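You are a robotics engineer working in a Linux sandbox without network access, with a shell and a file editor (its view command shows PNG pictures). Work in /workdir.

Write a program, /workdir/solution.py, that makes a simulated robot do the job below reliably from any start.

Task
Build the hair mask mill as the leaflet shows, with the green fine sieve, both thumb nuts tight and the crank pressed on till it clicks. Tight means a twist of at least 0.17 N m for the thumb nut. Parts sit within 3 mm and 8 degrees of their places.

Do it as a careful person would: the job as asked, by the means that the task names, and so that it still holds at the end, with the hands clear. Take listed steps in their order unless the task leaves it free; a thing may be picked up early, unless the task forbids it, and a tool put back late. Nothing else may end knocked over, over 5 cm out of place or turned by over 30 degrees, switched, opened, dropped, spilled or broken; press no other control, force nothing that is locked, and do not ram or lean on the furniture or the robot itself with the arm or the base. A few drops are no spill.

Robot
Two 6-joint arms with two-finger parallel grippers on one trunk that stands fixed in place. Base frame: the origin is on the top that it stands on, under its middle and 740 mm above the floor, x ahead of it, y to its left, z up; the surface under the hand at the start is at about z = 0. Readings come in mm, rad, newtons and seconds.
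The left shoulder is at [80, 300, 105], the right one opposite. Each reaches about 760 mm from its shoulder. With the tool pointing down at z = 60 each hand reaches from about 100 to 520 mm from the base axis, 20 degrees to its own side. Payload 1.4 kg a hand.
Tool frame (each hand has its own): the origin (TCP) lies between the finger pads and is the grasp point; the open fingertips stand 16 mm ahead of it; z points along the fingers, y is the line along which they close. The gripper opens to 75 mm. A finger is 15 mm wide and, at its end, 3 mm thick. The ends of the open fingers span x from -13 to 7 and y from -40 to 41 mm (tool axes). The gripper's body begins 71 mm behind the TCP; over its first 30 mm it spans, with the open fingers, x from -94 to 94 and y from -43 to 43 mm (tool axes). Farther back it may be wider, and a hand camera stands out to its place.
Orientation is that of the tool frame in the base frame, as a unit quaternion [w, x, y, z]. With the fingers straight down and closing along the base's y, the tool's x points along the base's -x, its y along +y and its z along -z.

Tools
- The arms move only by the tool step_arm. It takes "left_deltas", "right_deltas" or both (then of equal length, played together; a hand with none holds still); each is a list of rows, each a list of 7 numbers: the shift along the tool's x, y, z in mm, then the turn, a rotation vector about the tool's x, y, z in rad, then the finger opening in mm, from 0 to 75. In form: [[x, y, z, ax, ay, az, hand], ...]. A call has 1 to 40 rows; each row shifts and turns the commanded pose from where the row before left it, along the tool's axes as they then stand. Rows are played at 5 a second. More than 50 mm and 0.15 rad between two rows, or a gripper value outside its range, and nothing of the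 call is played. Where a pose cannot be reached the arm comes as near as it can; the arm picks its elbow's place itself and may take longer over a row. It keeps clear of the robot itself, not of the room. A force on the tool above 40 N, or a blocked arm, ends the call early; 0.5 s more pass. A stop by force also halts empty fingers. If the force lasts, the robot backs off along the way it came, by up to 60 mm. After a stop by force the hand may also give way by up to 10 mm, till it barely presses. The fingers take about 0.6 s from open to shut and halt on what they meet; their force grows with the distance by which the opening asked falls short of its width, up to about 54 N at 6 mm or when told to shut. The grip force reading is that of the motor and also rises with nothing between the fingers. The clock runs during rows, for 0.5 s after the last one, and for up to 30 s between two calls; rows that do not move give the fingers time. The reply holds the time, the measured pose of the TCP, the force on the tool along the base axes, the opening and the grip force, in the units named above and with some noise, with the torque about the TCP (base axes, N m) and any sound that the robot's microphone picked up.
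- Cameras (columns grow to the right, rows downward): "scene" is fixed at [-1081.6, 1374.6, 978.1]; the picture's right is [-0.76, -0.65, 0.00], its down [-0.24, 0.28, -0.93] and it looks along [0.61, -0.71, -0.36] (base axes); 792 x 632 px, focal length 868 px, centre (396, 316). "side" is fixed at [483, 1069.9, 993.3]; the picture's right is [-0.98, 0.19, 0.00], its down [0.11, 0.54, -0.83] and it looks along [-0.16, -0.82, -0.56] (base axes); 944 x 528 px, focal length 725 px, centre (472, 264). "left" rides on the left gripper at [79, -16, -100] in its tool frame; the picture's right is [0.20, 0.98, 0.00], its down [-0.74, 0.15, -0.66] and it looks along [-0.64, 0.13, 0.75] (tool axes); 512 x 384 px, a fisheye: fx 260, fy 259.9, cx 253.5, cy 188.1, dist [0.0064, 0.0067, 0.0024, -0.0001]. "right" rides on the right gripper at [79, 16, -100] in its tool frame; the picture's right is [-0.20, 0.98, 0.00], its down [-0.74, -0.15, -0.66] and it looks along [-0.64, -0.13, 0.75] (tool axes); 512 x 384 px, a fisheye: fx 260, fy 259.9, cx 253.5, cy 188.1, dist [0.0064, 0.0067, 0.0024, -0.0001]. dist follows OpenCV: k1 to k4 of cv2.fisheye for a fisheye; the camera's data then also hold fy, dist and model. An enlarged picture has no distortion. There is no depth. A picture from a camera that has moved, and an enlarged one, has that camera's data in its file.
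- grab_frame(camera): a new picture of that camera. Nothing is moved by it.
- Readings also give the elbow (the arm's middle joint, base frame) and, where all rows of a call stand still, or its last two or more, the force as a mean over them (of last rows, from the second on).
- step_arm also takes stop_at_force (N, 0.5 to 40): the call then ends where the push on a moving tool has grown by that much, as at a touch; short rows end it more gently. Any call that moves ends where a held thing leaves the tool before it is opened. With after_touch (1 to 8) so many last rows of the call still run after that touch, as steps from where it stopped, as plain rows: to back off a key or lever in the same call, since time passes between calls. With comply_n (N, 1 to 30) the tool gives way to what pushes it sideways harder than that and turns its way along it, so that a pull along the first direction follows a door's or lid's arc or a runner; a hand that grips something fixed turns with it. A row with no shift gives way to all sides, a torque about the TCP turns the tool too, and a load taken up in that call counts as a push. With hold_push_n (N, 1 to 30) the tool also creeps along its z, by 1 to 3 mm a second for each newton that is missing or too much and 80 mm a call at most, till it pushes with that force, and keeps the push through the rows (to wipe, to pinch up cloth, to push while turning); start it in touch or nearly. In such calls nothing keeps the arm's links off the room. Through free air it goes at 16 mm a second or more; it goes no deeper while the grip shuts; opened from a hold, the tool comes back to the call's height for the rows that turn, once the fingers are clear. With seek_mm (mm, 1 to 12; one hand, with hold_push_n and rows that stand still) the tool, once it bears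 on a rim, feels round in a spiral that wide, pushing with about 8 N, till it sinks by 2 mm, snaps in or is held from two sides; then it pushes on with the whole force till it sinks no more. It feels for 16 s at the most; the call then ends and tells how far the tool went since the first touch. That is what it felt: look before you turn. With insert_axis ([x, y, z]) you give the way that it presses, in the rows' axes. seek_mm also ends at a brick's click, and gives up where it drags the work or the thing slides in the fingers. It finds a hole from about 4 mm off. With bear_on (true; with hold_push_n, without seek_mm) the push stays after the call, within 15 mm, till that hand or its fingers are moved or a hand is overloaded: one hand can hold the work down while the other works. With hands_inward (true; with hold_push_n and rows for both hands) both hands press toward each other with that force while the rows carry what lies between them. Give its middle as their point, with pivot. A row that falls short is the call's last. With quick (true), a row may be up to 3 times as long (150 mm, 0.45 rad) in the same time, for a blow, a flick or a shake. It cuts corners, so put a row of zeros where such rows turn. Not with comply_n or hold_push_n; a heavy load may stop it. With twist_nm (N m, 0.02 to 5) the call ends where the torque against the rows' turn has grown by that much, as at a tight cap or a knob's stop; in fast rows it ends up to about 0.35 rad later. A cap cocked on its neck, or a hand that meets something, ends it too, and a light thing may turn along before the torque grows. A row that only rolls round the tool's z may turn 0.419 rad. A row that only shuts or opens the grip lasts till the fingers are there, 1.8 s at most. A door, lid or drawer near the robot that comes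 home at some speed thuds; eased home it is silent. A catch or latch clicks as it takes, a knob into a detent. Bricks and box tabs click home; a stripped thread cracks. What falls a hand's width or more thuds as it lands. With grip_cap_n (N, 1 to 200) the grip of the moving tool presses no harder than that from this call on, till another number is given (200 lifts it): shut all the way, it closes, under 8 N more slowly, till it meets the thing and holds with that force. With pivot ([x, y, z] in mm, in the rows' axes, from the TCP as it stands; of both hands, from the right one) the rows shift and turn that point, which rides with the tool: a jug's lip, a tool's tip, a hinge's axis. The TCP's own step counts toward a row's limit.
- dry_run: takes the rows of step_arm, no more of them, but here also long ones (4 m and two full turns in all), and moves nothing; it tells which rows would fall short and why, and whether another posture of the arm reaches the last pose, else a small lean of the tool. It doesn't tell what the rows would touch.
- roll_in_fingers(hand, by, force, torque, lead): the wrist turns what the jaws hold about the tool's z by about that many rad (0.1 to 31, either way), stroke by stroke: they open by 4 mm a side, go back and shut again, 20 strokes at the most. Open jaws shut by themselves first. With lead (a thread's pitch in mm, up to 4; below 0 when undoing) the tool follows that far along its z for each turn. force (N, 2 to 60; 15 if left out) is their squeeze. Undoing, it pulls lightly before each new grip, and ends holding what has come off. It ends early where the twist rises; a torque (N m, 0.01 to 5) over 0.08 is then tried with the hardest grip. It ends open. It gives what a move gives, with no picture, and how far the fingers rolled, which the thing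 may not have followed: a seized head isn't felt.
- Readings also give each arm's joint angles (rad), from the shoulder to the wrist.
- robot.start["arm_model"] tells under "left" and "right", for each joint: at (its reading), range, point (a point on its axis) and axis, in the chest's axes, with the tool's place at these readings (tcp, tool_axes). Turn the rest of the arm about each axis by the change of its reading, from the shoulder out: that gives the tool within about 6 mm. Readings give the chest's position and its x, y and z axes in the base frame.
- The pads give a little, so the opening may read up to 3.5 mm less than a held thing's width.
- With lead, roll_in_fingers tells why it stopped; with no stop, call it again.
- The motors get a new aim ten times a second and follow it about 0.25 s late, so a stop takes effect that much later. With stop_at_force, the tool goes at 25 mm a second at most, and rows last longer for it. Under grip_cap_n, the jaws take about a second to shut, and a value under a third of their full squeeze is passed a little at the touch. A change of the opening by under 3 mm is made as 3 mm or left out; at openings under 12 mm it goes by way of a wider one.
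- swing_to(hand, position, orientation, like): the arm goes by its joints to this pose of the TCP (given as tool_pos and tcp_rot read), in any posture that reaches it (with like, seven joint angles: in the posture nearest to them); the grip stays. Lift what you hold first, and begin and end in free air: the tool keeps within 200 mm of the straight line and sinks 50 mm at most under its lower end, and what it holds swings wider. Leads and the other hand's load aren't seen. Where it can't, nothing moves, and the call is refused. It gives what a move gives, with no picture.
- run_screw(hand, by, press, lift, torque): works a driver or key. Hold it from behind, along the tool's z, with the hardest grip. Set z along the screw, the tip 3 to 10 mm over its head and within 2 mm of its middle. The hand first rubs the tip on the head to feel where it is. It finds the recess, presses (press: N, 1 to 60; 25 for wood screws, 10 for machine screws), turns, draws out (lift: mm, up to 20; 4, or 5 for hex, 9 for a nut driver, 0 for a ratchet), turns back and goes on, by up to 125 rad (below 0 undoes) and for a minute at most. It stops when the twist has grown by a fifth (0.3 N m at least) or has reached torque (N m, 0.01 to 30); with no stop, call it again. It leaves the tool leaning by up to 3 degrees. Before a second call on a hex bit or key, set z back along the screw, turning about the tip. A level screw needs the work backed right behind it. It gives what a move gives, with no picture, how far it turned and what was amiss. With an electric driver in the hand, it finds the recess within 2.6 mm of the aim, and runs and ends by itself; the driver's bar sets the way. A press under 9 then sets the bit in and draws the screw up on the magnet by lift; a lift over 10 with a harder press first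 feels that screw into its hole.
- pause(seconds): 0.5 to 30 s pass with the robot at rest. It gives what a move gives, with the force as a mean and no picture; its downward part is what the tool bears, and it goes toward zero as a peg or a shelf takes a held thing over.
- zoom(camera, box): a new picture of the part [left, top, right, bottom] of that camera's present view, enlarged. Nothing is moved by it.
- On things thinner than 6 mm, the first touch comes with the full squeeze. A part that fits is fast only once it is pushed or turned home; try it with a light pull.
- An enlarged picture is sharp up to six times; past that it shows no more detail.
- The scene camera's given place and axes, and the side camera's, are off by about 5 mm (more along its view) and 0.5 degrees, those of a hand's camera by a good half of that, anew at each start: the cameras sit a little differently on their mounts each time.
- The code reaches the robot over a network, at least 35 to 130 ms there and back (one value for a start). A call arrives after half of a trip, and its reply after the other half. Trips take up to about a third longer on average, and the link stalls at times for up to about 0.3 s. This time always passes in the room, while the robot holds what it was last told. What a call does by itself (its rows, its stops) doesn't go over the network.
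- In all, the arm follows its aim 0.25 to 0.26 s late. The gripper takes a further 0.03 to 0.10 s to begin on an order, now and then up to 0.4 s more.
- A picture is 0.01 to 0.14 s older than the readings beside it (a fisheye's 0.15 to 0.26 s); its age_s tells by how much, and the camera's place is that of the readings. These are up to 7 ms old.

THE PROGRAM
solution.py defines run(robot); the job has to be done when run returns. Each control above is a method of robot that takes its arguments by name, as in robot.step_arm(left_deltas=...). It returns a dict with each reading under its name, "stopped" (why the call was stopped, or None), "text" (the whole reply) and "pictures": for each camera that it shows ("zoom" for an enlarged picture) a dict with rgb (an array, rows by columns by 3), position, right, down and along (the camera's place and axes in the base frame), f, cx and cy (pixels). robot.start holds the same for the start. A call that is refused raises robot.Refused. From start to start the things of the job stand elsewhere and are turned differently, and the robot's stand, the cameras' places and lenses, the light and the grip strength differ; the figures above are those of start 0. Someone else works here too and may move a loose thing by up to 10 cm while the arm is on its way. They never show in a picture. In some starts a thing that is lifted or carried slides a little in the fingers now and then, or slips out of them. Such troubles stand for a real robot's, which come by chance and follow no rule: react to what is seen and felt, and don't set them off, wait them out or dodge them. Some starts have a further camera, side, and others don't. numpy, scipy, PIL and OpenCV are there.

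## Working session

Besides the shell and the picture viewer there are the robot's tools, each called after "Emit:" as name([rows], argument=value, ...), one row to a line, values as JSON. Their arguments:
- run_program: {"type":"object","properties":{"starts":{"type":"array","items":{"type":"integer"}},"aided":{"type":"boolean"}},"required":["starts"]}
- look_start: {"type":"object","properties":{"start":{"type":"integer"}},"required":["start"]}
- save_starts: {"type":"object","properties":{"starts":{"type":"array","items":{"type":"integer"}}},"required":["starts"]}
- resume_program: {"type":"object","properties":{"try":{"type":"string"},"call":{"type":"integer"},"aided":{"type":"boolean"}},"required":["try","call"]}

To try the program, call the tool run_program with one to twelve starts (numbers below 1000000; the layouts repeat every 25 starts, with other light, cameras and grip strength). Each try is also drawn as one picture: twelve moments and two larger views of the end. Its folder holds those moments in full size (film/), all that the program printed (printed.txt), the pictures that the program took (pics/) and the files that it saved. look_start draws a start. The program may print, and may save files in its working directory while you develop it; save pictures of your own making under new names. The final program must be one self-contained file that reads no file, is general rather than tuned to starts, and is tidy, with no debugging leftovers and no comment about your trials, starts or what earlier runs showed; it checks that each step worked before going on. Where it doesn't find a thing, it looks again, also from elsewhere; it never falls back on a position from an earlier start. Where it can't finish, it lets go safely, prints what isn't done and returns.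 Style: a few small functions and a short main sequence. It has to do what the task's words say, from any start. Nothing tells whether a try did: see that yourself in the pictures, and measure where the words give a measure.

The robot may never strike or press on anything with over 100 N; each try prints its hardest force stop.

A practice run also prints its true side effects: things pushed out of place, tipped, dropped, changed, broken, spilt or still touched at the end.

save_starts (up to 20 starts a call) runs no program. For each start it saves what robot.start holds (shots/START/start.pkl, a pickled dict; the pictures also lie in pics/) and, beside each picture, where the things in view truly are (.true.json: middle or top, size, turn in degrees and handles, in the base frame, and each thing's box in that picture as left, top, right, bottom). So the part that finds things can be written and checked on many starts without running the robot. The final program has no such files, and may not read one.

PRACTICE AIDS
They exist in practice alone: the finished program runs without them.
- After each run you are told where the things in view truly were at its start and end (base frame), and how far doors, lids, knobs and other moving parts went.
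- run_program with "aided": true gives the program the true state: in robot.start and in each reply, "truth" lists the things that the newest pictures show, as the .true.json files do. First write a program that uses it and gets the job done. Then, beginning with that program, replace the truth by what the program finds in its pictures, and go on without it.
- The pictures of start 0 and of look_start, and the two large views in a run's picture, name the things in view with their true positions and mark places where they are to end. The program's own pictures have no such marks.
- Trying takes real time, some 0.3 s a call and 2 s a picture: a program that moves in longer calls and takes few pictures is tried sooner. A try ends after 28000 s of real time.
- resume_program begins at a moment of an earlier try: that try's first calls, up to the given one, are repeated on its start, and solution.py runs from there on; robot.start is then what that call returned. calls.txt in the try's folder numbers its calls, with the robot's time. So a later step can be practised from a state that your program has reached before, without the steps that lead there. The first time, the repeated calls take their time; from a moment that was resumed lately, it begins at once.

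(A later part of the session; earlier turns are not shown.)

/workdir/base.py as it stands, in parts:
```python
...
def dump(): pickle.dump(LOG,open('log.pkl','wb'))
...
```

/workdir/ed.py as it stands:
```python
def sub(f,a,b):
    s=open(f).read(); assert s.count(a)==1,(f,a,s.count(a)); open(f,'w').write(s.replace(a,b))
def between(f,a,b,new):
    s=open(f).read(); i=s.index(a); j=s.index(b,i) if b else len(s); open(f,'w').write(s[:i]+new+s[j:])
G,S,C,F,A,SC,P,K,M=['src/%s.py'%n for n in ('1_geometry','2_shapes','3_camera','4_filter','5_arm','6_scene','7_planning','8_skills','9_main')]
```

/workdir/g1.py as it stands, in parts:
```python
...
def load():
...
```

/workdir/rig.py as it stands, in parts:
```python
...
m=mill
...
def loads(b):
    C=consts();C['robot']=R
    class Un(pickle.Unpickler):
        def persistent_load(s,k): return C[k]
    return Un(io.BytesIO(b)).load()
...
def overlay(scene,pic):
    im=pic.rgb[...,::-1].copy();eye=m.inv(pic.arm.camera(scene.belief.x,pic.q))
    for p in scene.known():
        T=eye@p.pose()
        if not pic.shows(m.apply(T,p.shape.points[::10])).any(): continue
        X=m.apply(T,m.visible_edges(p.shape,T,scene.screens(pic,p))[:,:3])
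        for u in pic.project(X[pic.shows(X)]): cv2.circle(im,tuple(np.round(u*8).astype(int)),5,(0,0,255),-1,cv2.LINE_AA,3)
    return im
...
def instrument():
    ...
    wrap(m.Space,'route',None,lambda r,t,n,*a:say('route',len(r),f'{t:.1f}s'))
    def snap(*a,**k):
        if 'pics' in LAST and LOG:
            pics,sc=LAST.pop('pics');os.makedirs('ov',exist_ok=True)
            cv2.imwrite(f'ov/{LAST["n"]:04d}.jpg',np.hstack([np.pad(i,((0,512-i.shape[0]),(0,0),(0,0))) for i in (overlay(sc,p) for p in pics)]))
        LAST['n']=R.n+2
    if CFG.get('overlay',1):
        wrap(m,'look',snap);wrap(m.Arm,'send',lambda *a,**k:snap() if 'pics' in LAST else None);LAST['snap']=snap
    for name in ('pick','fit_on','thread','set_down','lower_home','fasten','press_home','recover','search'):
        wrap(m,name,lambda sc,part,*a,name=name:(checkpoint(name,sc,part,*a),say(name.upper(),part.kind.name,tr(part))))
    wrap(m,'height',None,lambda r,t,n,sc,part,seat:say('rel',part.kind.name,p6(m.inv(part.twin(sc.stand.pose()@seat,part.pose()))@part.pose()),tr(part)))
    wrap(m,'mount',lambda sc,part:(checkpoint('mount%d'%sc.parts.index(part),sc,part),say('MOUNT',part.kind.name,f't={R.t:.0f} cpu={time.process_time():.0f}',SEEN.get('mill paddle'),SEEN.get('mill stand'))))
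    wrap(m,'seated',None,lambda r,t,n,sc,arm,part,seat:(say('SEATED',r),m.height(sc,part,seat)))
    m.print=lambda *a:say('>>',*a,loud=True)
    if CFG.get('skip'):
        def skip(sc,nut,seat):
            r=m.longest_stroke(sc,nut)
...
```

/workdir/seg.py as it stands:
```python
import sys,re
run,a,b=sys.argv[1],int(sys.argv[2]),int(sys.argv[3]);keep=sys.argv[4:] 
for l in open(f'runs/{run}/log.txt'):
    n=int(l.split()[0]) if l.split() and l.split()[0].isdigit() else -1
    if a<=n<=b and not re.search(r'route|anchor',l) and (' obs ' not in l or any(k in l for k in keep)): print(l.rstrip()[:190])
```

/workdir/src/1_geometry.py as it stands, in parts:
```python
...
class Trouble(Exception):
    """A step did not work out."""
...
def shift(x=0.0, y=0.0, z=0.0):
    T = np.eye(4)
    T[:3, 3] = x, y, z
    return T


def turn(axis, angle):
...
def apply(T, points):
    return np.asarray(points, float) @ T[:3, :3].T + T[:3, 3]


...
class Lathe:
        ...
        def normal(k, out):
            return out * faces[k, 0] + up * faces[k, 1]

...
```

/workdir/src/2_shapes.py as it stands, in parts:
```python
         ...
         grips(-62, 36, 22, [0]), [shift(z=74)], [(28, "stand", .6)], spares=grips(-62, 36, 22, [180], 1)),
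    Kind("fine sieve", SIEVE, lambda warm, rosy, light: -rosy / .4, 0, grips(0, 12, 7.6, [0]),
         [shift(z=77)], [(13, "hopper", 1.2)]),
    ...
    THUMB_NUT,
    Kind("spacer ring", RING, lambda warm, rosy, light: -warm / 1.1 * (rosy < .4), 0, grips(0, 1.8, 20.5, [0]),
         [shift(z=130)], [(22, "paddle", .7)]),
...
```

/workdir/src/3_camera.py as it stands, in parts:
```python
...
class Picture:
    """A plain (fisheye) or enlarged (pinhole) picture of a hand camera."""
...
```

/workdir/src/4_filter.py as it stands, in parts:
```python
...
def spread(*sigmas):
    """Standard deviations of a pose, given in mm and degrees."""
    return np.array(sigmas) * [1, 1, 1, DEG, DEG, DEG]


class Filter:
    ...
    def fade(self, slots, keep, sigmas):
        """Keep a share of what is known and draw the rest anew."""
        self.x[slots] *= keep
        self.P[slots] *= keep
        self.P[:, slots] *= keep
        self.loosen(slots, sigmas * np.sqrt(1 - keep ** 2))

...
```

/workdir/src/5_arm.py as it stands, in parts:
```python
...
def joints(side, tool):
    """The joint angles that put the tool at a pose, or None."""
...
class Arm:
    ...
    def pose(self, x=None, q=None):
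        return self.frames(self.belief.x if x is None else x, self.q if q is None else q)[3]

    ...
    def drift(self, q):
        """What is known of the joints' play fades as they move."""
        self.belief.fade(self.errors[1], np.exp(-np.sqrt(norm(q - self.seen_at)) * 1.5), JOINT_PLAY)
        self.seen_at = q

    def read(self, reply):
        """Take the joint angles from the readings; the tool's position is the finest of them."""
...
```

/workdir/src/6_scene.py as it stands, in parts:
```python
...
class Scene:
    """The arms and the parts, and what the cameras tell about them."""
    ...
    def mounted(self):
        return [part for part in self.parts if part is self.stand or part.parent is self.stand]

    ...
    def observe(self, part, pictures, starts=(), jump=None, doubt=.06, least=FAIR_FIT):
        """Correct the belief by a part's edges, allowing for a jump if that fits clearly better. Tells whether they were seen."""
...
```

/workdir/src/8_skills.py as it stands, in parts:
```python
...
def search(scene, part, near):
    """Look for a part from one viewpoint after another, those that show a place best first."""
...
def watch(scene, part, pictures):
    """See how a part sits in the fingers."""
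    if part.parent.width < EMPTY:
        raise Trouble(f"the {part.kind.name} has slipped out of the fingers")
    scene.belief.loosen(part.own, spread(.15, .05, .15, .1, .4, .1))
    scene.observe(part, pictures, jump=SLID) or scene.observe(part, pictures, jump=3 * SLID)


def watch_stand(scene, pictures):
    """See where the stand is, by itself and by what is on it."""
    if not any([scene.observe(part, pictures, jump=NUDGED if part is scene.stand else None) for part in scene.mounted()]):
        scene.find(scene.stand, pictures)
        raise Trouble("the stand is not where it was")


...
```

```bash
cd /workdir && ./r seg.py 038_start207 255 440 "obs stand" "obs hopper" "obs thumb" "obs bridge" | grep -v "follow" | cut -c1-130 | head -150
```

```text
 258   obs bridge bar True [0.73] 396 move [ 0.  0. -0.] [-0.1  0.   0. ] 0.1s
 258   obs stand True [0.43, 0.48] 343 move [-0.8 -0.7 -1.1] [-0.1  0.1  0.1] 1.4s
 258   obs hopper False [0.23] 408 move [0. 0. 0.] [0. 0. 0.] 0.1s
 259   THREAD bridge bar true [330.0, -4.0, 157.0] y90.0 t1
 261    obs bridge bar True [0.71] 396 move [-0.  0. -0.] [-0.1 -0.  -0. ] 0.1s
 261    obs stand True [0.47] 319 move [ 1.4  0.9 -0.7] [ 0.2 -0.1  0. ] 0.2s
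 261    obs hopper True [0.51] 361 move [0.7 0.3 0.3] [-0.3  0.2 -0.1] 0.1s
 268    settle 2.54 -> 0.73 in 7
 270    obs bridge bar True [0.72] 396 move [ 0.  0. -0.] [-0.1  0.   0. ] 0.1s
 270    obs stand True [0.47] 358 move [-0.5  0.5  0. ] [ 0.  -0.1 -0. ] 0.2s
 270    obs hopper True [0.48] 402 move [ 0.7 -0.4 -0.2] [-0.2 -0.1  0. ] 0.1s
 270    rel bridge bar [-0.1 -0.7 37.6 -1.  -0.2  0.2] true [332.0, -4.0, 163.0] y90.0 t0
 274    obs bridge bar True [0.72] 396 move [-0.  0. -0.] [-0.1 -0.1 -0. ] 0.1s
 274    obs stand True [0.47] 329 move [-0.2  0.3  0.1] [-0.  -0.1 -0. ] 0.2s
 274    obs hopper True [0.53] 395 move [ 0.4 -0.3  0.1] [-0.1  0.   0. ] 0.1s
 274    rel bridge bar [-1.3 -1.5 24.1  0.3 -1.8  0.2] true [333.0, -5.0, 149.0] y90.0 t2
 275   THREAD bridge bar true [330.0, -5.0, 148.0] y90.0 t2
 277    obs bridge bar True [0.73] 396 move [-0.   0.  -0.1] [-0.1  0.   0. ] 0.1s
 277    obs stand True [0.49] 353 move [ 0.6  0.9 -0.4] [ 0.1 -0.1  0. ] 0.2s
 277    obs hopper True [0.49] 371 move [ 0.4 -0.3 -0.1] [-0.1 -0.   0.1] 0.1s
 280    settle 1.05 -> 0.68 in 3
 282    obs bridge bar True [0.73] 396 move [-0.   0.  -0.1] [-0.1  0.  -0. ] 0.1s
 282    obs stand True [0.49] 380 move [-0.8  0.4  0.1] [-0.1 -0.1 -0.1] 0.2s
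 282    obs hopper True [0.54] 391 move [ 0.3 -0.3  0.2] [-0.1 -0.   0.1] 0.1s
 282    rel bridge bar [ 0.6  0.2 25.1 -0.3 -0.6 -0.1] true [331.0, -3.0, 150.0] y90.0 t1
 286    obs bridge bar True [0.74] 384 move [-0.   0.  -0.1] [-0.1 -0.   0. ] 0.1s
 286    obs stand True [0.5] 350 move [0.  0.1 0. ] [ 0. -0. -0.] 0.2s
 286    obs hopper True [0.55] 384 move [ 0.3 -0.3  0.2] [-0.1 -0.   0.1] 0.1s
 286    rel bridge bar [ 0.5 -0.  20.5  0.  -1.2 -0.2] true [332.0, -4.0, 146.0] y90.0 t2
 289    obs bridge bar True [0.74] 396 move [-0.  0. -0.] [-0.1 -0.  -0. ] 0.1s
 289    obs stand True [0.5] 359 move [-0.   0.5 -0.1] [ 0.  -0.1 -0. ] 0.2s
 289    obs hopper True [0.56] 384 move [ 0.2 -0.  -0.2] [-0.  -0.   0.1] 0.1s
 289    rel bridge bar [ 0.9  0.1 23.1 -0.3 -0.9 -0.1] true [331.0, -3.0, 148.0] y90.0 t2
 293    obs bridge bar True [0.75] 386 move [-0.   0.  -0.1] [-0.1  0.1 -0. ] 0.1s
 293    obs stand True [0.46] 390 move [-0.4 -0.   0.2] [-0.1 -0.  -0. ] 0.2s
 293    obs hopper True [0.56] 352 move [ 0.2 -0.2 -0. ] [-0.1 -0.   0.1] 0.1s
 293    rel bridge bar [ 1.2 -0.3 14.9  0.5 -1.9 -0.1] true [332.0, -3.0, 140.0] y90.0 t3
 293  LOWER_HOME bridge bar true [332.0, -3.0, 140.0] y90.0 t3
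 293   rel bridge bar [ 1.2 -0.3 14.9  0.5 -1.9 -0.1] true [332.0, -3.0, 140.0] y90.0 t3
 293   rel bridge bar [ 1.2 -0.3 14.9  0.5 -1.9 -0.1] true [332.0, -3.0, 140.0] y90.0 t3
 294   rel bridge bar [ 1.9 -0.2  1.4  0.   0.3  0.2] true [331.0, -3.0, 126.0] y90.0 t2
 294   rel bridge bar [ 1.9 -0.2  1.4  0.   0.3  0.2] true [331.0, -3.0, 126.0] y90.0 t2
 296   grip 42 -> 42.5 0.0
 300    obs stand True [0.49] 531 move [-0.1  0.6 -0.8] [ 0.  -0.1  0. ] 0.2s
 300    obs hopper True [0.5] 361 move [ 0.3 -0.6  0.6] [-0.1  0.  -0. ] 0.1s
 300    obs bridge bar True [0.84] 541 move [-0.8 -0.5 -0.8] [-0.4 -0.2  0.2] 0.1s
 300   SEATED True
 300   rel bridge bar [ 0.8  0.9 -0.  -0.4 -0.2  0.2] true [330.0, -3.0, 125.0] y90.0 t0
 300 MOUNT thumb nut t=400 cpu=76 ([332.0, -6.0, 116.0], 32.0) ([331.0, -2.0, 70.0], -90.0)
 300  plan thumb nut left z[-0.26 -0.03 -0.97] y[-0.13  0.99  0.  ] at [352. 132.  -0.] c0.2 -> left z[-0.07 -0.25 -0.97] y[-0.97 
 302  PICK thumb nut true [355.0, 133.0, 7.0] y-7.0 t0
 306   obs thumb nut True [0.65, 0.66] 176 move [ 1.9 -0.3 -0.2] [0.2 0.1 3.1] 0.2s
 309   obs thumb nut True [0.68] 176 move [-0.9  0.3  0.1] [-0.1 -0.  -1.6] 0.0s
 311   settle 0.82 -> 0.82 in 0
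 313   grip 0 -> 21.2 30.7
 316   obs thumb nut True [0.65] 140 move [ 0.3 -0.2 -0.5] [ 0.  -0.1 -0. ] 0.1s
 316  FIT_ON thumb nut true [355.0, 132.0, 23.0] y-7.0 t1
 320   obs thumb nut True [0.65] 140 move [ 0.   0.  -0.1] [-0.1 -0.  -0. ] 0.0s
 320   obs stand True [0.64] 249 move [ 1.8 -0.1  0.1] [-0.2  0.  -0.1] 0.2s
 320   obs hopper True [0.61] 287 move [-0.5 -1.3 -0.2] [-0.2  0.5 -0.1] 0.1s
 320   obs bridge bar True [0.88] 230 move [-0.2 -0.1 -0.3] [ 0.1  0.1 -0.1] 0.1s
 321   THREAD thumb nut true [332.0, 56.0, 153.0] y60.0 t0
 323    obs thumb nut True [0.59, 0.58] 142 move [ 0.   0.  -0.1] [ 0.1  0.1 -0. ] 0.2s
 323    obs stand True [0.64] 145 move [-0.1  0.6 -0. ] [0. 0. 0.] 0.2s
 323    obs hopper True [0.61] 132 move [-0.3 -0.4  0.5] [-0.1  0.1  0. ] 0.1s
 323    obs bridge bar True [0.82] 123 move [-0.  -0.  -0.2] [0. 0. 0.] 0.1s
 328    settle 0.94 -> 1.58 in 5
 330    obs thumb nut True [0.58] 138 move [ 0.   0.  -0.1] [ 0.1  0.1 -0. ] 0.1s
 330    obs stand True [0.61] 154 move [-0.3  1.6  0.3] [0.  0.1 0.2] 0.2s
 330    obs hopper True [0.61] 128 move [-0.4 -0.2  0.4] [-0.1  0.1  0.1] 0.1s
 330    obs bridge bar True [0.87] 121 move [-0.  -0.  -0.1] [ 0.  0. -0.] 0.1s
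 333    settle 1.26 -> 1.05 in 3
 335    obs thumb nut True [0.58] 140 move [ 0.  0. -0.] [-0. -0.  0.] 0.1s
 335    obs stand True [0.65] 154 move [0.1 1.  0.4] [-0.   0.1  0.1] 0.2s
 335    obs hopper True [0.61] 130 move [-0.3 -0.2  0.4] [-0.1  0.1  0. ] 0.1s
 335    obs bridge bar True [0.87] 127 move [ 0.   0.1 -0.2] [ 0.  0. -0.] 0.1s
 335    rel thumb nut [ 0.4  0.8 16.  -0.2  0.8  0. ] true [331.0, 56.0, 154.0] y58.0 t1
 339    obs thumb nut True [0.6] 142 move [ 0.  -0.  -0.1] [ 0.  0. -0.] 0.1s
 339    obs stand True [0.66] 139 move [ 0.5  0.1 -0.2] [-0. -0. -0.] 0.2s
 339    obs hopper True [0.64] 123 move [-0.  -0.3  0.4] [-0.   0.1 -0. ] 0.1s
 339    obs bridge bar True [0.89] 118 move [ 0.   0.  -0.1] [ 0.  0. -0.] 0.1s
 339    rel thumb nut [ 0.3  0.3  8.2  0.9 -0.2 -0. ] true [331.0, 56.0, 146.0] y58.0 t0
 342    obs thumb nut True [0.58] 140 move [ 0.  0. -0.] [-0. -0.  0.] 0.0s
 342    obs stand True [0.66] 149 move [-0.2  0.5 -0.3] [ 0.1 -0.   0.1] 0.2s
 342    obs hopper True [0.64] 109 move [ 0.  -0.  -0.3] [ 0.  0. -0.] 0.1s
 342    obs bridge bar True [0.88] 125 move [ 0.   0.1 -0.2] [-0.  0. -0.] 0.1s
 345    settle 0.79 -> 1.38 in 3
 347    obs thumb nut True [0.56] 140 move [ 0.  0. -0.] [ 0.  0. -0.] 0.0s
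 347    obs stand True [0.68] 142 move [ 0.7  0.2 -0. ] [-0.1  0.  -0. ] 0.2s
 347    obs hopper True [0.68] 127 move [-0.1 -0.3  0.6] [-0.1  0.1 -0. ] 0.1s
 347    obs bridge bar True [0.88] 116 move [ 0.   0.  -0.1] [ 0.  0. -0.] 0.1s
 350    settle 1.52 -> 1.25 in 3
 352    obs thumb nut True [0.59] 140 move [-0. -0. -0.] [-0. -0. -0.] 0.1s
 352    obs stand True [0.67] 149 move [0.6 0.3 0.2] [-0.1  0.   0. ] 0.2s
 352    obs hopper True [0.67] 129 move [-0.2 -0.2  0.4] [-0.1  0.1  0. ] 0.1s
 352    obs bridge bar True [0.88] 122 move [ 0.   0.  -0.1] [ 0.  0. -0.] 0.1s
 356    settle 1.02 -> 1.32 in 4
 358    obs thumb nut True [0.6] 140 move [-0. -0.  0.] [ 0.   0.1 -0. ] 0.1s
 358    obs stand True [0.63] 140 move [ 0.5 -0.1 -0.2] [-0. -0. -0.] 0.2s
 358    obs hopper True [0.67] 125 move [ 0.1 -0.3  0.2] [ 0.   0.1 -0. ] 0.1s
 358    obs bridge bar True [0.87] 118 move [ 0.   0.  -0.1] [-0.  0. -0.] 0.1s
 375    settle 1.25 -> 0.59 in 17
 377    obs thumb nut True [0.6] 140 move [-0.  0.  0.] [ 0.   0.1 -0. ] 0.1s
 377    obs stand True [0.67] 148 move [0.3 1.  0.4] [-0.1  0.1  0.1] 0.2s
 377    obs hopper True [0.67] 131 move [-0.1 -0.2  0.3] [-0.1  0.1  0. ] 0.1s
 377    obs bridge bar True [0.88] 118 move [ 0.   0.  -0.1] [ 0.  0. -0.] 0.1s
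 381    settle 1.13 -> 0.43 in 4
 383    obs thumb nut True [0.6] 140 move [0. 0. 0.] [-0. -0. -0.] 0.1s
 383    obs stand True [0.67] 145 move [ 0.   0.5 -0. ] [0. 0. 0.] 0.2s
 383    obs hopper True [0.69] 128 move [-0.1 -0.3  0.4] [-0.   0.1  0. ] 0.1s
 383    obs bridge bar True [0.89] 119 move [ 0.   0.  -0.1] [ 0.  0. -0.] 0.1s
 383    rel thumb nut [ 0.1  0.3 14.1  1.3  0.3 -0. ] true [332.0, 56.0, 152.0] y61.0 t1
 387    obs thumb nut True [0.59] 140 move [-0.  0. -0.] [ 0.  0. -0.] 0.1s
 387    obs stand True [0.66] 141 move [ 0.4  0.1 -0. ] [-0.  0. -0.] 0.2s
 387    obs hopper True [0.62] 129 move [ 0.1 -0.2  0.3] [-0.  0. -0.] 0.1s
 387    obs bridge bar True [0.84] 117 move [ 0.   0.  -0.1] [ 0.  0. -0.] 0.1s
 387    rel thumb nut [-0.2  0.2  8.7  2.1 -0.5 -0. ] true [332.0, 56.0, 147.0] y61.0 t2
 390    obs thumb nut True [0.62] 140 move [0. 0. 0.] [-0. -0. -0.] 0.1s
 390    obs stand True [0.61, 0.62] 146 move [ 0.1  0.2 -0.5] [ 0. -0. -0.] 1.4s
 390    obs hopper True [0.68] 129 move [ 0.3  0.2 -0.9] [ 0.1 -0.  -0.1] 0.1s
 390    obs bridge bar True [0.88] 118 move [ 0.1  0.1 -0.1] [-0.  0. -0.] 0.1s
 393    settle 2.11 -> 0.27 in 3
 395    obs thumb nut True [0.58] 140 move [-0. -0. -0.] [ 0.  0. -0.] 0.1s
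 395    obs stand True [0.67] 152 move [-0.3  0.7  0.4] [0.  0.1 0.1] 0.2s
 395    obs hopper True [0.7] 127 move [-0.3 -0.3  1. ] [-0.1  0.1  0.1] 0.1s
 395    obs bridge bar True [0.9] 121 move [-0.  0.  0.] [0. 0. 0.] 0.1s
 398    settle 0.99 -> 0.37 in 3
 400    obs thumb nut True [0.58] 140 move [ 0. -0. -0.] [-0. -0. -0.] 0.0s
 400    obs stand True [0.67] 147 move [ 0.8 -0.5 -0.1] [-0.1 -0.  -0.1] 0.2s
 400    obs hopper True [0.71] 130 move [ 0.  -0.2  0.2] [-0.   0.1 -0. ] 0.1s
 400    obs bridge bar True [0.87] 121 move [ 0.  0. -0.] [ 0.  0. -0.] 0.1s
 400    rel thumb nut [ 0.1 -1.8 14.6  0.2  0.5  0. ] true [333.0, 57.0, 152.0] y60.0 t0
 404    obs thumb nut True [0.6] 138 move [ 0.  0. -0.] [-0. -0. -0.] 0.0s
 404    obs stand True [0.65] 144 move [0.3 0.2 0.2] [-0.  0.  0.] 0.2s
 404    obs hopper True [0.68] 127 move [-0.  -0.2  0.3] [-0.  0.  0.] 0.1s
 404    obs bridge bar True [0.88] 115 move [ 0.   0.  -0.1] [ 0.  0. -0.] 0.1s
 404    rel thumb nut [-0.6 -2.2  9.2  1.  -0.1  0. ] true [334.0, 56.0, 147.0] y60.0 t1
 407    obs thumb nut True [0.59] 138 move [-0. -0. -0.] [-0. -0. -0.] 0.0s
 407    obs stand True [0.67] 149 move [-0.4  0.4 -0.3] [ 0.1 -0.   0. ] 0.2s
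 407    obs hopper True [0.7] 136 move [-0.   0.  -0.2] [ 0. -0.  0.] 0.1s
 407    obs bridge bar True [0.88] 122 move [-0.  0. -0.] [0. 0. 0.] 0.1s
 410    settle 0.76 -> 0.44 in 2
 412    obs thumb nut True [0.6] 140 move [-0.  0.  0.] [-0.  -0.1  0. ] 0.0s
 412    obs stand True [0.64] 150 move [ 0.8 -0.2  0. ] [-0.1  0.  -0.1] 0.2s
 412    obs hopper True [0.67] 124 move [-0.2 -0.2  0.3] [-0.1  0.   0. ] 0.1s
 412    obs bridge bar True [0.88] 125 move [ 0.   0.  -0.1] [0. 0. 0.] 0.1s
 415    settle 0.89 -> 0.21 in 3
 417    obs thumb nut True [0.6] 140 move [-0.  0. -0.] [-0.1 -0.1  0. ] 0.0s
 417    obs stand True [0.66] 146 move [-0.2  0.4 -0. ] [0. 0. 0.] 0.2s
 417    obs hopper True [0.67] 105 move [-0.  -0.1  0.2] [-0.  0.  0.] 0.1s
```

```bash
cd /workdir && sed -n 1,8p runs/038_start211/calls.txt; grep -c "grab_frame\|zoom" runs/038_start211/calls.txt; ls runs/038_start211/pics/*.png | wc -l; ls runs/038_start211/pics | head -20 | tr '\n' ' '; cat runs/038_start211/pics/229_right.json; ls runs/038_start211/pics | tail -4; ls -d runs/0[23]*/ck | tr '\n' ' '; cat mont.py; cat r
```

```text
1 0.8 s swing_to
2 1.6 s swing_to
3 5.3 s step_arm
4 5.4 s zoom
5 10.1 s step_arm
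6 10.2 s zoom
7 14.4 s step_arm
8 14.5 s grab_frame
256
260
000_left.json 000_left.png 000_right.json 000_right.png 000_scene.json 000_scene.png 000_side.json 000_side.png 005_zoom.json 005_zoom.png 007_zoom.json 007_zoom.png 010_right.json 010_right.png 013_right.json 013_right.png 016_right.json 016_right.png 018_right.json 018_right.png {"position": [274.1, -180.8, 277.7], "right": [-0.7768, 0.6283, 0.0424], "down": [0.4308, 0.481, 0.7636], "along": [0.4593, 0.6114, -0.6443], "f": 260.0, "cx": 253.5, "cy": 188.1, "fy": 259.9, "dist": [0.0064, 0.0067, 0.0024, -0.0001], "model": "fisheye", "age_s": 0.201}711_right.json
711_right.png
712_zoom.json
712_zoom.png
runs/020_start22/ck runs/021_start22/ck runs/023_start22/ck runs/026_start103/ck runs/026_start105/ck runs/026_start109/ck runs/026_start112/ck runs/027_start100/ck runs/027_start112/ck runs/029_start122/ck runs/029_start124/ck runs/030_start115/ck runs/030_start119/ck runs/030_start121/ck runs/030_start124/ck runs/032_start201/ck runs/032_start215/ck runs/034_start202/ck runs/034_start213/ck runs/037_start204/ck runs/037_start206/ck runs/038_start207/ck runs/038_start208/ck runs/038_start210/ck runs/038_start211/ck runs/038_start214/ck runs/038_start217/ck import sys,cv2,numpy as np,glob
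def mont(files,out,w=6,s=256):
    ims=[]
    for f in files:
        im=cv2.resize(cv2.imread(f),(s,s),interpolation=cv2.INTER_AREA);cv2.putText(im,f.split('/')[-1][:8],(3,14),0,.5,(0,0,255),1);ims.append(im)
    while len(ims)%w: ims.append(ims[0]*0)
    cv2.imwrite(out,np.vstack([np.hstack(ims[i:i+w]) for i in range(0,len(ims),w)]))
if __name__=='__main__':
    fs=sorted(glob.glob(f'runs/{sys.argv[1]}/pics/*_zoom.png'),key=lambda f:int(f.split('/')[-1].split('_')[0]))
    fs=[f for f in fs if int(sys.argv[2])<=int(f.split('/')[-1].split('_')[0])<=int(sys.argv[3])]
    mont(fs,'pics/a.png',int(sys.argv[4]) if len(sys.argv)>4 else 6,int(sys.argv[5]) if len(sys.argv)>5 else 256)
#!/bin/bash
cd /workdir; OMP_NUM_THREADS=1 PYTHONPATH=/workdir:$PYTHONPATH exec python "$@"
```

```bash
cd /workdir && cat > rt.py <<'E'
"""replay the looks of each fit_on with the present perception; error of the held part relative to the stand"""
import sys,glob,re,json,os,pickle,numpy as np,cv2,time,multiprocessing as mp
import rig
from rig import m
class Fake: n=0;truth=None
rig.R=Fake()
def pic(f,arm):
    d=json.load(open(f[:-4]+'.json'));d['rgb']=cv2.imread(f)[...,::-1].copy()
    C=m.shift(*d['position']);C[:3,:3]=m.Rotation.from_matrix(np.c_[d['right'],d['down'],d['along']]).as_matrix()
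    return d,C
def segments(run):
    d='runs/'+run;calls=[l.split() for l in open(d+'/calls.txt')]
    ns=[int(c[0]) for c in calls if c[-1] in('zoom','grab_frame')]
    fs=sorted((f for f in glob.glob(d+'/pics/*.png') if '/000_' not in f),key=lambda f:int(f.split('/')[-1].split('_')[0]))
    if len(fs)!=len(ns): return
    F=dict(zip(ns,fs));cks=sorted((int(f.split('/')[-1][:4]),f) for f in glob.glob(d+'/ck/*'))
    truth={};stand=None
    for l in open(d+'/log.txt'):
        r=re.search(r'MOUNT.*\(\[([^\]]*)\], ([-\d.]+)\)$',l.strip())
        if r and l.count('([')==2: stand=(np.array(r[1].split(','),float),float(r[2]))
        r=re.search(r'^ *(\d+) +rel .* true \[([^\]]*)\]',l)
        if r and stand: truth.setdefault(int(r[1]),(np.array(r[2].split(','),float),stand))
    for n,f in cks:
        if 'fit_on' in f:
            end=min([k for k,g in cks if k>n and ('lower_home' in g or 'recover' in g)] or [0])
            looks=[(k,F[k-1],F[k]) for k in ns if n<k<=end and 'zoom' in F[k] and k-1 in F][:MAXL]
            yield run,n,f,looks,truth
MAXL=int(os.environ.get('MAXL',7))
def play(seg):
    run,n,f,looks,truth=seg
    scene,part,hold=rig.loads(open(f,'rb').read());arm=hold.arm;out=[];t0=time.process_time()
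    if part.kind.name in('cup','paddle'): return []
    for i,(k,f1,f2) in enumerate(looks):
        (d1,C),(d2,_)=pic(f1,arm),pic(f2,arm)
        arm.q=m.joints(arm.side,C@m.inv(arm.mount));pics=[m.Picture(d1,arm),m.Picture(d2,arm)]
        if i==0 and hasattr(m,'arrive'): m.arrive(scene)
        try: m.watch(scene,part,pics);m.watch_stand(scene,pics)
        except m.Trouble as e: out.append((run,k,part.kind.name,i,np.array([9,9,9.]),0));break
        if k in truth:
            c,(s,yaw)=truth[k];T=m.inv(m.shift(s[0],s[1],0)@m.turn('z',np.radians(yaw)))
            est=m.apply(m.inv(scene.stand.pose())@part.pose(),(part.shape.low+part.shape.high)/2)
            out.append((run,k,part.kind.name,i,est-m.apply(T,c),(time.process_time()-t0)/(i+1)))
        if os.environ.get('OV'): cv2.imwrite(f'/tmp/ov_{k}.jpg',rig.overlay(scene,pics[1]))
    return out
def report(R):
    for name in ('hopper','fine sieve','bridge bar','thumb nut','spacer ring','crank'):
        S={}
        for r in R:
            if r[2]==name: S.setdefault((r[0],r[1]//40),[]).append(r[4])
        if not S: continue
        E=np.array([np.mean(v,0) for v in S.values()]);h=np.linalg.norm(E[:,:2],axis=1)
        print(f'{name:12s} n={len(E)} mean',E.mean(0).round(2),'sd',E.std(0).round(2),'xy rms %.2f'%np.sqrt((h**2).mean()),'worst',[(k[0][4:].replace('start',''),k[1]*40,round(float(x),1)) for x,k in sorted(zip(h,S),reverse=True)[:4]])
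    print('cpu/look %.2f'%np.mean([r[5] for r in R]))
if __name__=='__main__':
    runs=[d[5:] for a in sys.argv[2:] for d in sorted(glob.glob('runs/'+a+'*'))]
    segs=[s for run in runs for s in segments(run)]
    with mp.Pool(2) as p: R=sum(p.map(play,segs,1),[])
    pickle.dump(R,open('/tmp/rt_%s.pkl'%sys.argv[1],'wb'));report(R)
E
time ./r rt.py base 030 032 034 037 038
```

```text
hopper       n=17 mean [-0.54  0.15 -0.02] sd [0.71 0.19 0.42] xy rms 0.92 worst [('208', 120, 2.0), ('202', 120, 1.9), ('211', 80, 1.3), ('206', 120, 1.2)]
fine sieve   n=18 mean [-0.05  0.23  0.05] sd [0.49 0.46 0.45] xy rms 0.71 worst [('208', 120, 1.3), ('206', 160, 1.2), ('115', 160, 1.0), ('210', 120, 1.0)]
bridge bar   n=23 mean [-0.09 -0.    0.11] sd [0.56 0.56 1.36] xy rms 0.80 worst [('207', 280, 1.8), ('115', 240, 1.3), ('202', 240, 1.1), ('207', 240, 1.1)]
thumb nut    n=32 mean [-0.04  0.39 -0.34] sd [0.78 0.64 0.7 ] xy rms 1.09 worst [('207', 320, 2.4), ('204', 440, 1.8), ('204', 480, 1.8), ('201', 560, 1.6)]
spacer ring  n=17 mean [-0.3   0.08  0.1 ] sd [0.55 0.7  0.55] xy rms 0.94 worst [('201', 800, 1.8), ('121', 320, 1.4), ('208', 360, 1.4), ('215', 640, 1.2)]
crank        n=18 mean [-0.31 -0.02 -0.59] sd [0.66 0.59 0.46] xy rms 0.94 worst [('207', 640, 2.1), ('115', 560, 1.5), ('204', 800, 1.3), ('217', 440, 1.1)]
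cpu/look 0.82
real	3m39.823s
user	7m8.260s
sys	0m1.324s
```

```bash
cd /workdir && cat > /tmp/e.py <<'E'
from ed import *
sub('rt.py','''        arm.q=m.joints(arm.side,C@m.inv(arm.mount));pics''','''        for q in m.between(arm.q,m.joints(arm.side,C@m.inv(arm.mount))+1e-9,9):
            for j in range(k-(looks[i-1][0] if i else n)-2): arm.drift(q+np.random.default_rng(j).normal(0,.002,6))
        arm.q=m.joints(arm.side,C@m.inv(arm.mount));pics''')
sub('rt.py','import rig\n','import rig\nif os.environ.get("V"): exec(open("var.py").read())\n')
E
./r /tmp/e.py; cat > var.py <<'E'
import copy
m=rig.m;V=os.environ['V'].split(',')
def moved(E,T):
    R=T[:3,:3].T;return np.c_[m.apply(T,E[:,:3]),E[:,3:6]@R,E[:,6:9]@R,E[:,9:12]@R,E[:,12]]
class Assembly:
    def __init__(s,members):
        s.members,s.middle,s.radius=members,m.STAND.middle,m.STAND.radius
        s.edges=np.concatenate([moved(sh.edges,T) for sh,T in members])
    def holds(s,points):
        return np.any([sh.holds(m.apply(m.inv(T),points)) for sh,T in s.members],axis=0)
if 'fade' in V or 'fade0' in V:
    def arrive(scene):
        for p in scene.mounted()[1:]:
            scene.belief.fade(p.own,0. if 'fade0' in V else .7,m.spread(.8,.8,.4+.2*p.kind.proud,.6,.6,3 if p.kind.folds in(0,3) else .6))
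    m.arrive=arrive
if 'asm' in V:
    old=m.Scene.screens
    def screens(s,picture,part):
        r=old(s,picture,part)
        return [x for x in r if not any(x[0] is p.shape for p in s.mounted()) ] + [x for x in r if False] if isinstance(part.shape,Assembly) else r
    def screens(s,picture,part):
        if not isinstance(part.shape,Assembly): return old(s,picture,part)
        k=s.known;s.known=lambda:[p for p in k() if p not in s.mounted()]
        try: return old(s,picture,part)
        finally: del s.known
    m.Scene.screens=screens
    def watch_stand(scene,pictures):
        st=scene.stand;whole=copy.copy(st);whole.shape=Assembly([(p.shape,m.inv(st.pose())@p.pose()) for p in scene.mounted()])
        whole.score=getattr(scene,'ws',1.);E=m.MODEL_ERROR
        upd=scene.belief.update;scene.belief.update=lambda a,b,c,d:upd(a,b,c,d*(25 if 'tight' not in V else 4))
        try: seen=scene.observe(whole,pictures,jump=m.NUDGED)
        finally: del scene.belief.update
        scene.ws=whole.score
        parts=scene.mounted()
        if not any([scene.observe(p,pictures) for p in parts]): raise m.Trouble('lost')
    m.watch_stand=watch_stand
E
(V=none ./r rt.py base 030 032 034 037 038; V=fade,asm ./r rt.py fa 030 032 034 037 038)
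```

```text
hopper       n=17 mean [-0.53  0.15  0.02] sd [0.71 0.2  0.4 ] xy rms 0.92 worst [('208', 120, 2.1), ('202', 120, 1.8), ('211', 80, 1.3), ('206', 120, 1.2)]
fine sieve   n=18 mean [-0.06  0.22  0.06] sd [0.49 0.46 0.45] xy rms 0.71 worst [('208', 120, 1.3), ('206', 160, 1.2), ('115', 160, 1.0), ('210', 120, 1.0)]
bridge bar   n=23 mean [-0.12  0.   -0.16] sd [0.59 0.56 0.42] xy rms 0.82 worst [('207', 280, 1.9), ('207', 240, 1.4), ('115', 240, 1.3), ('202', 240, 1.1)]
thumb nut    n=32 mean [-0.04  0.38 -0.31] sd [0.75 0.64 0.63] xy rms 1.06 worst [('207', 320, 2.4), ('204', 440, 1.8), ('204', 480, 1.8), ('201', 560, 1.6)]
spacer ring  n=17 mean [-0.31  0.08  0.09] sd [0.55 0.69 0.55] xy rms 0.94 worst [('201', 800, 1.8), ('121', 320, 1.4), ('208', 360, 1.4), ('215', 640, 1.2)]
crank        n=18 mean [-0.31 -0.   -0.61] sd [0.66 0.6  0.48] xy rms 0.95 worst [('207', 640, 2.1), ('115', 560, 1.5), ('204', 800, 1.3), ('217', 440, 1.2)]
cpu/look 0.79
Still running in the background as job /tmp/bash_jobs.1000/47a6ea23911f (pid 9820).
```

```bash
cd /workdir && tail -9 /tmp/bash_jobs.1000/47a6ea23911f/stdout; cat /tmp/bash_jobs.1000/47a6ea23911f/stderr | tail -5; cat > /tmp/s.py <<'E'
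import pickle,sys,numpy as np
np.set_printoptions(precision=1,suppress=True)
for v in sys.argv[2:]:
    print(v,[(r[1],r[2][:5],r[4]) for r in pickle.load(open(f'/tmp/rt_{v}.pkl','rb')) if sys.argv[1] in r[0]])
E
./r /tmp/s.py 211 base fa | sed 's/array//g'; ./r /tmp/s.py 207 base fa | sed 's/array//g'
```

```text
cpu/look 0.79
hopper       n=17 mean [-0.39  0.15  0.14] sd [0.69 0.19 0.4 ] xy rms 0.83 worst [('208', 120, 1.8), ('202', 120, 1.6), ('211', 80, 1.1), ('206', 120, 1.1)]
fine sieve   n=18 mean [-0.07  0.11  0.14] sd [0.46 0.43 0.45] xy rms 0.65 worst [('206', 160, 1.2), ('208', 120, 1.0), ('115', 160, 0.9), ('210', 120, 0.8)]
bridge bar   n=23 mean [-0.09  0.    0.18] sd [0.62 0.47 0.45] xy rms 0.78 worst [('115', 240, 1.4), ('124', 240, 1.4), ('124', 200, 1.2), ('115', 320, 1.1)]
thumb nut    n=32 mean [ 0.04  0.31 -0.19] sd [0.57 0.59 0.61] xy rms 0.88 worst [('204', 440, 1.7), ('204', 480, 1.7), ('207', 320, 1.5), ('201', 560, 1.4)]
spacer ring  n=17 mean [-0.27 -0.09  0.19] sd [0.36 0.69 0.5 ] xy rms 0.83 worst [('121', 320, 1.6), ('201', 800, 1.4), ('208', 360, 1.3), ('215', 640, 1.1)]
crank        n=18 mean [-0.2   0.09 -0.38] sd [0.64 0.47 0.46] xy rms 0.83 worst [('204', 800, 1.4), ('115', 560, 1.4), ('207', 640, 1.2), ('202', 1360, 1.1)]
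cpu/look 2.32
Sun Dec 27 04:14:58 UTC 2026
base [(109, 'hoppe', ([-1.2, -0. , -0.1])), (112, 'hoppe', ([-1.4,  0.3, -0.7])), (146, 'fine ', ([-0.5,  0.3, -0. ])), (149, 'fine ', ([-0.5,  0.3, -0.2])), (252, 'bridg', ([-0.7, -0.9, -0.5])), (256, 'bridg', ([-1.,  0., -0.])), (456, 'thumb', ([-1.5, -0.2, -0.2])), (460, 'thumb', ([-1.6, -0.1, -0.5])), (463, 'thumb', ([-1.4, -0.6, -0.8])), (466, 'thumb', ([-1.1,  0. ,  0.1])), (551, 'thumb', ([-0.3,  1.5, -0.5])), (554, 'thumb', ([-0.1,  1.2, -0.8])), (587, 'space', ([-0.6, -0.1, -0.1])), (591, 'space', ([-0.9,  0.5, -0.7])), (654, 'crank', ([-0.4,  0.1, -1.3])), (657, 'crank', ([-1.3,  0.6, -1.3]))]
fa [(109, 'hoppe', ([-1. , -0. ,  0.1])), (112, 'hoppe', ([-1.3,  0.3, -0.6])), (146, 'fine ', ([-0.6,  0.2,  0.1])), (149, 'fine ', ([-0.5,  0.2, -0.1])), (252, 'bridg', ([-0.2, -0.5, -0.1])), (256, 'bridg', ([-0.5,  0.4,  0.4])), (456, 'thumb', ([-1.3, -0.6,  0.4])), (460, 'thumb', ([-1.3, -0.4,  0. ])), (463, 'thumb', ([-1. , -0.9, -0.4])), (466, 'thumb', ([-0.7, -0.4,  0.5])), (551, 'thumb', ([-0.2,  1.5, -0.3])), (554, 'thumb', ([-0. ,  1.2, -0.5])), (587, 'space', ([-0.3, -0.2,  0. ])), (591, 'space', ([-0.6,  0.5, -0.5])), (654, 'crank', ([-0.4,  0.1, -1.3])), (657, 'crank', ([-1. ,  0.5, -1.1]))]
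base [(119, 'hoppe', ([-0.8,  0.3, -0.7])), (122, 'hoppe', ([-0.5,  0.3, -0.1])), (156, 'fine ', ([ 0.1, -0.6,  0.5])), (160, 'fine ', ([ 0.2, -0.6,  0.8])), (270, 'bridg', ([-1.3, -0.5, -0.6])), (274, 'bridg', ([-1.3, -0.5,  0.1])), (282, 'bridg', ([-1.3, -0.3,  0.1])), (286, 'bridg', ([-2.2, -1. , -0.6])), (335, 'thumb', ([-2.3, -0.9, -1.1])), (339, 'thumb', ([-2.3, -0.3, -0.8])), (483, 'thumb', ([-0.8, -0.3,  0.1])), (487, 'thumb', ([-1.2, -0. ,  0.7])), (555, 'space', ([-0.8, -0.5, -0.7])), (559, 'space', ([-1.2, -0.1, -0.7])), (654, 'crank', ([-1.3, -1.3, -0.6])), (657, 'crank', ([-1.7, -1.5, -0.6]))]
fa [(119, 'hoppe', ([-0.7,  0.2, -0.6])), (122, 'hoppe', ([-0.4,  0.3,  0.1])), (156, 'fine ', ([ 0.1, -0.7,  0.6])), (160, 'fine ', ([ 0.2, -0.6,  0.8])), (270, 'bridg', ([-0.6, -0.2, -0. ])), (274, 'bridg', ([-0.3, -0. ,  0.3])), (282, 'bridg', ([-0.3,  0.1,  0.5])), (286, 'bridg', ([-1.2, -0.5, -0.2])), (335, 'thumb', ([-1.5, -0.5, -1.1])), (339, 'thumb', ([-1.5,  0.1, -0.7])), (483, 'thumb', ([-0.2, -0. ,  0.1])), (487, 'thumb', ([-0.6,  0.3,  0.7])), (555, 'space', ([-0.3, -0.3, -0.5])), (559, 'space', ([-0.6, -0. , -0.3])), (654, 'crank', ([-0.9, -0.5, -0.5])), (657, 'crank', ([-1.2, -0.6, -0.4]))]
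```

```bash
cd /workdir && cat > /tmp/s.py <<'E'
import pickle,sys,numpy as np,json,rt
np.set_printoptions(precision=2,suppress=True)
cam={}
for v in sys.argv[1:]:
    R=pickle.load(open(f'/tmp/rt_{v}.pkl','rb'))
    for run in {r[0] for r in R}:
        for seg in rt.segments(run):
            for k,f1,f2 in seg[3]:
                d=json.load(open(f1[:-4]+'.json'));cam[run,k]=d,('left' in f1)
    print(v)
    for name in ('hopper','fine sieve','bridge bar','thumb nut','spacer ring','crank'):
        S={}
        for r in R:
            if r[2]==name:
                d,left=cam[r[0],r[1]];a=np.array(d['along']);a=np.array([-a[1],a[0]]);a/=np.linalg.norm(a)
                S.setdefault((r[0],r[1]//40,left),[]).append([r[4][:2]@a,r[4][:2]@[-a[1],a[0]],r[4][2],np.degrees(np.arccos(-d['along'][2]))])
        for left in (0,1):
            E=np.array([np.mean(v,0) for k,v in S.items() if k[2]==left])
            if len(E): print(f'{name:12s}','left ' if left else 'right',len(E),'along,side,z,tilt',E.mean(0),'sd',E.std(0))
E
./r /tmp/s.py base fa
```

```text
base
hopper       right 16 along,side,z,tilt [ 0.58 -0.04  0.04 51.3 ] sd [ 0.72  0.16  0.41 11.17]
hopper       left  1 along,side,z,tilt [ 0.38 -0.2  -0.22 52.55] sd [0. 0. 0. 0.]
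fine sieve   right 15 along,side,z,tilt [ 0.32  0.1   0.16 54.72] sd [0.52 0.21 0.4  7.3 ]
fine sieve   left  3 along,side,z,tilt [ 0.77 -0.38 -0.42 51.94] sd [0.34 0.21 0.36 2.77]
bridge bar   right 10 along,side,z,tilt [-0.23 -0.16 -0.42 48.21] sd [ 0.39  0.33  0.35 20.28]
bridge bar   left  13 along,side,z,tilt [-0.4  -0.03  0.04 69.32] sd [0.59 0.64 0.35 8.51]
thumb nut    right 12 along,side,z,tilt [ 0.71 -0.   -0.53 56.64] sd [ 0.6   0.24  0.68 17.55]
thumb nut    left  20 along,side,z,tilt [ 0.5   0.24 -0.18 53.8 ] sd [ 0.81  0.54  0.56 11.67]
spacer ring  right 15 along,side,z,tilt [-0.02  0.01  0.16 54.41] sd [ 0.63  0.66  0.54 21.58]
spacer ring  left  2 along,side,z,tilt [ 1.04  0.2  -0.42 59.57] sd [0.35 0.21 0.29 8.52]
crank        right 13 along,side,z,tilt [ 0.59  0.1  -0.82 61.56] sd [ 0.47  0.7   0.38 12.26]
crank        left  5 along,side,z,tilt [ 0.4   0.07 -0.07 62.93] sd [0.5  0.24 0.2  6.28]
fa
hopper       right 16 along,side,z,tilt [ 0.41 -0.05  0.15 51.3 ] sd [ 0.73  0.17  0.41 11.17]
hopper       left  1 along,side,z,tilt [ 0.17 -0.16 -0.08 52.55] sd [0. 0. 0. 0.]
fine sieve   right 15 along,side,z,tilt [ 0.21  0.16  0.24 54.72] sd [0.48 0.21 0.4  7.3 ]
fine sieve   left  3 along,side,z,tilt [ 0.7  -0.34 -0.37 51.94] sd [0.35 0.19 0.37 2.77]
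bridge bar   right 10 along,side,z,tilt [-0.3  -0.17 -0.12 48.21] sd [ 0.53  0.3   0.36 20.28]
bridge bar   left  13 along,side,z,tilt [-0.48  0.01  0.42 69.32] sd [0.45 0.53 0.36 8.51]
thumb nut    right 12 along,side,z,tilt [ 0.6   0.   -0.37 56.64] sd [ 0.59  0.22  0.68 17.55]
thumb nut    left  20 along,side,z,tilt [ 0.38  0.07 -0.08 53.8 ] sd [ 0.68  0.41  0.53 11.67]
spacer ring  right 15 along,side,z,tilt [-0.13  0.03  0.25 54.41] sd [ 0.66  0.45  0.49 21.58]
spacer ring  left  2 along,side,z,tilt [ 0.86  0.15 -0.29 59.57] sd [0.4  0.1  0.25 8.52]
crank        right 13 along,side,z,tilt [ 0.43  0.03 -0.54 61.56] sd [ 0.53  0.51  0.42 12.26]
crank        left  5 along,side,z,tilt [ 0.37  0.23  0.05 62.93] sd [0.55 0.31 0.22 6.28]
```

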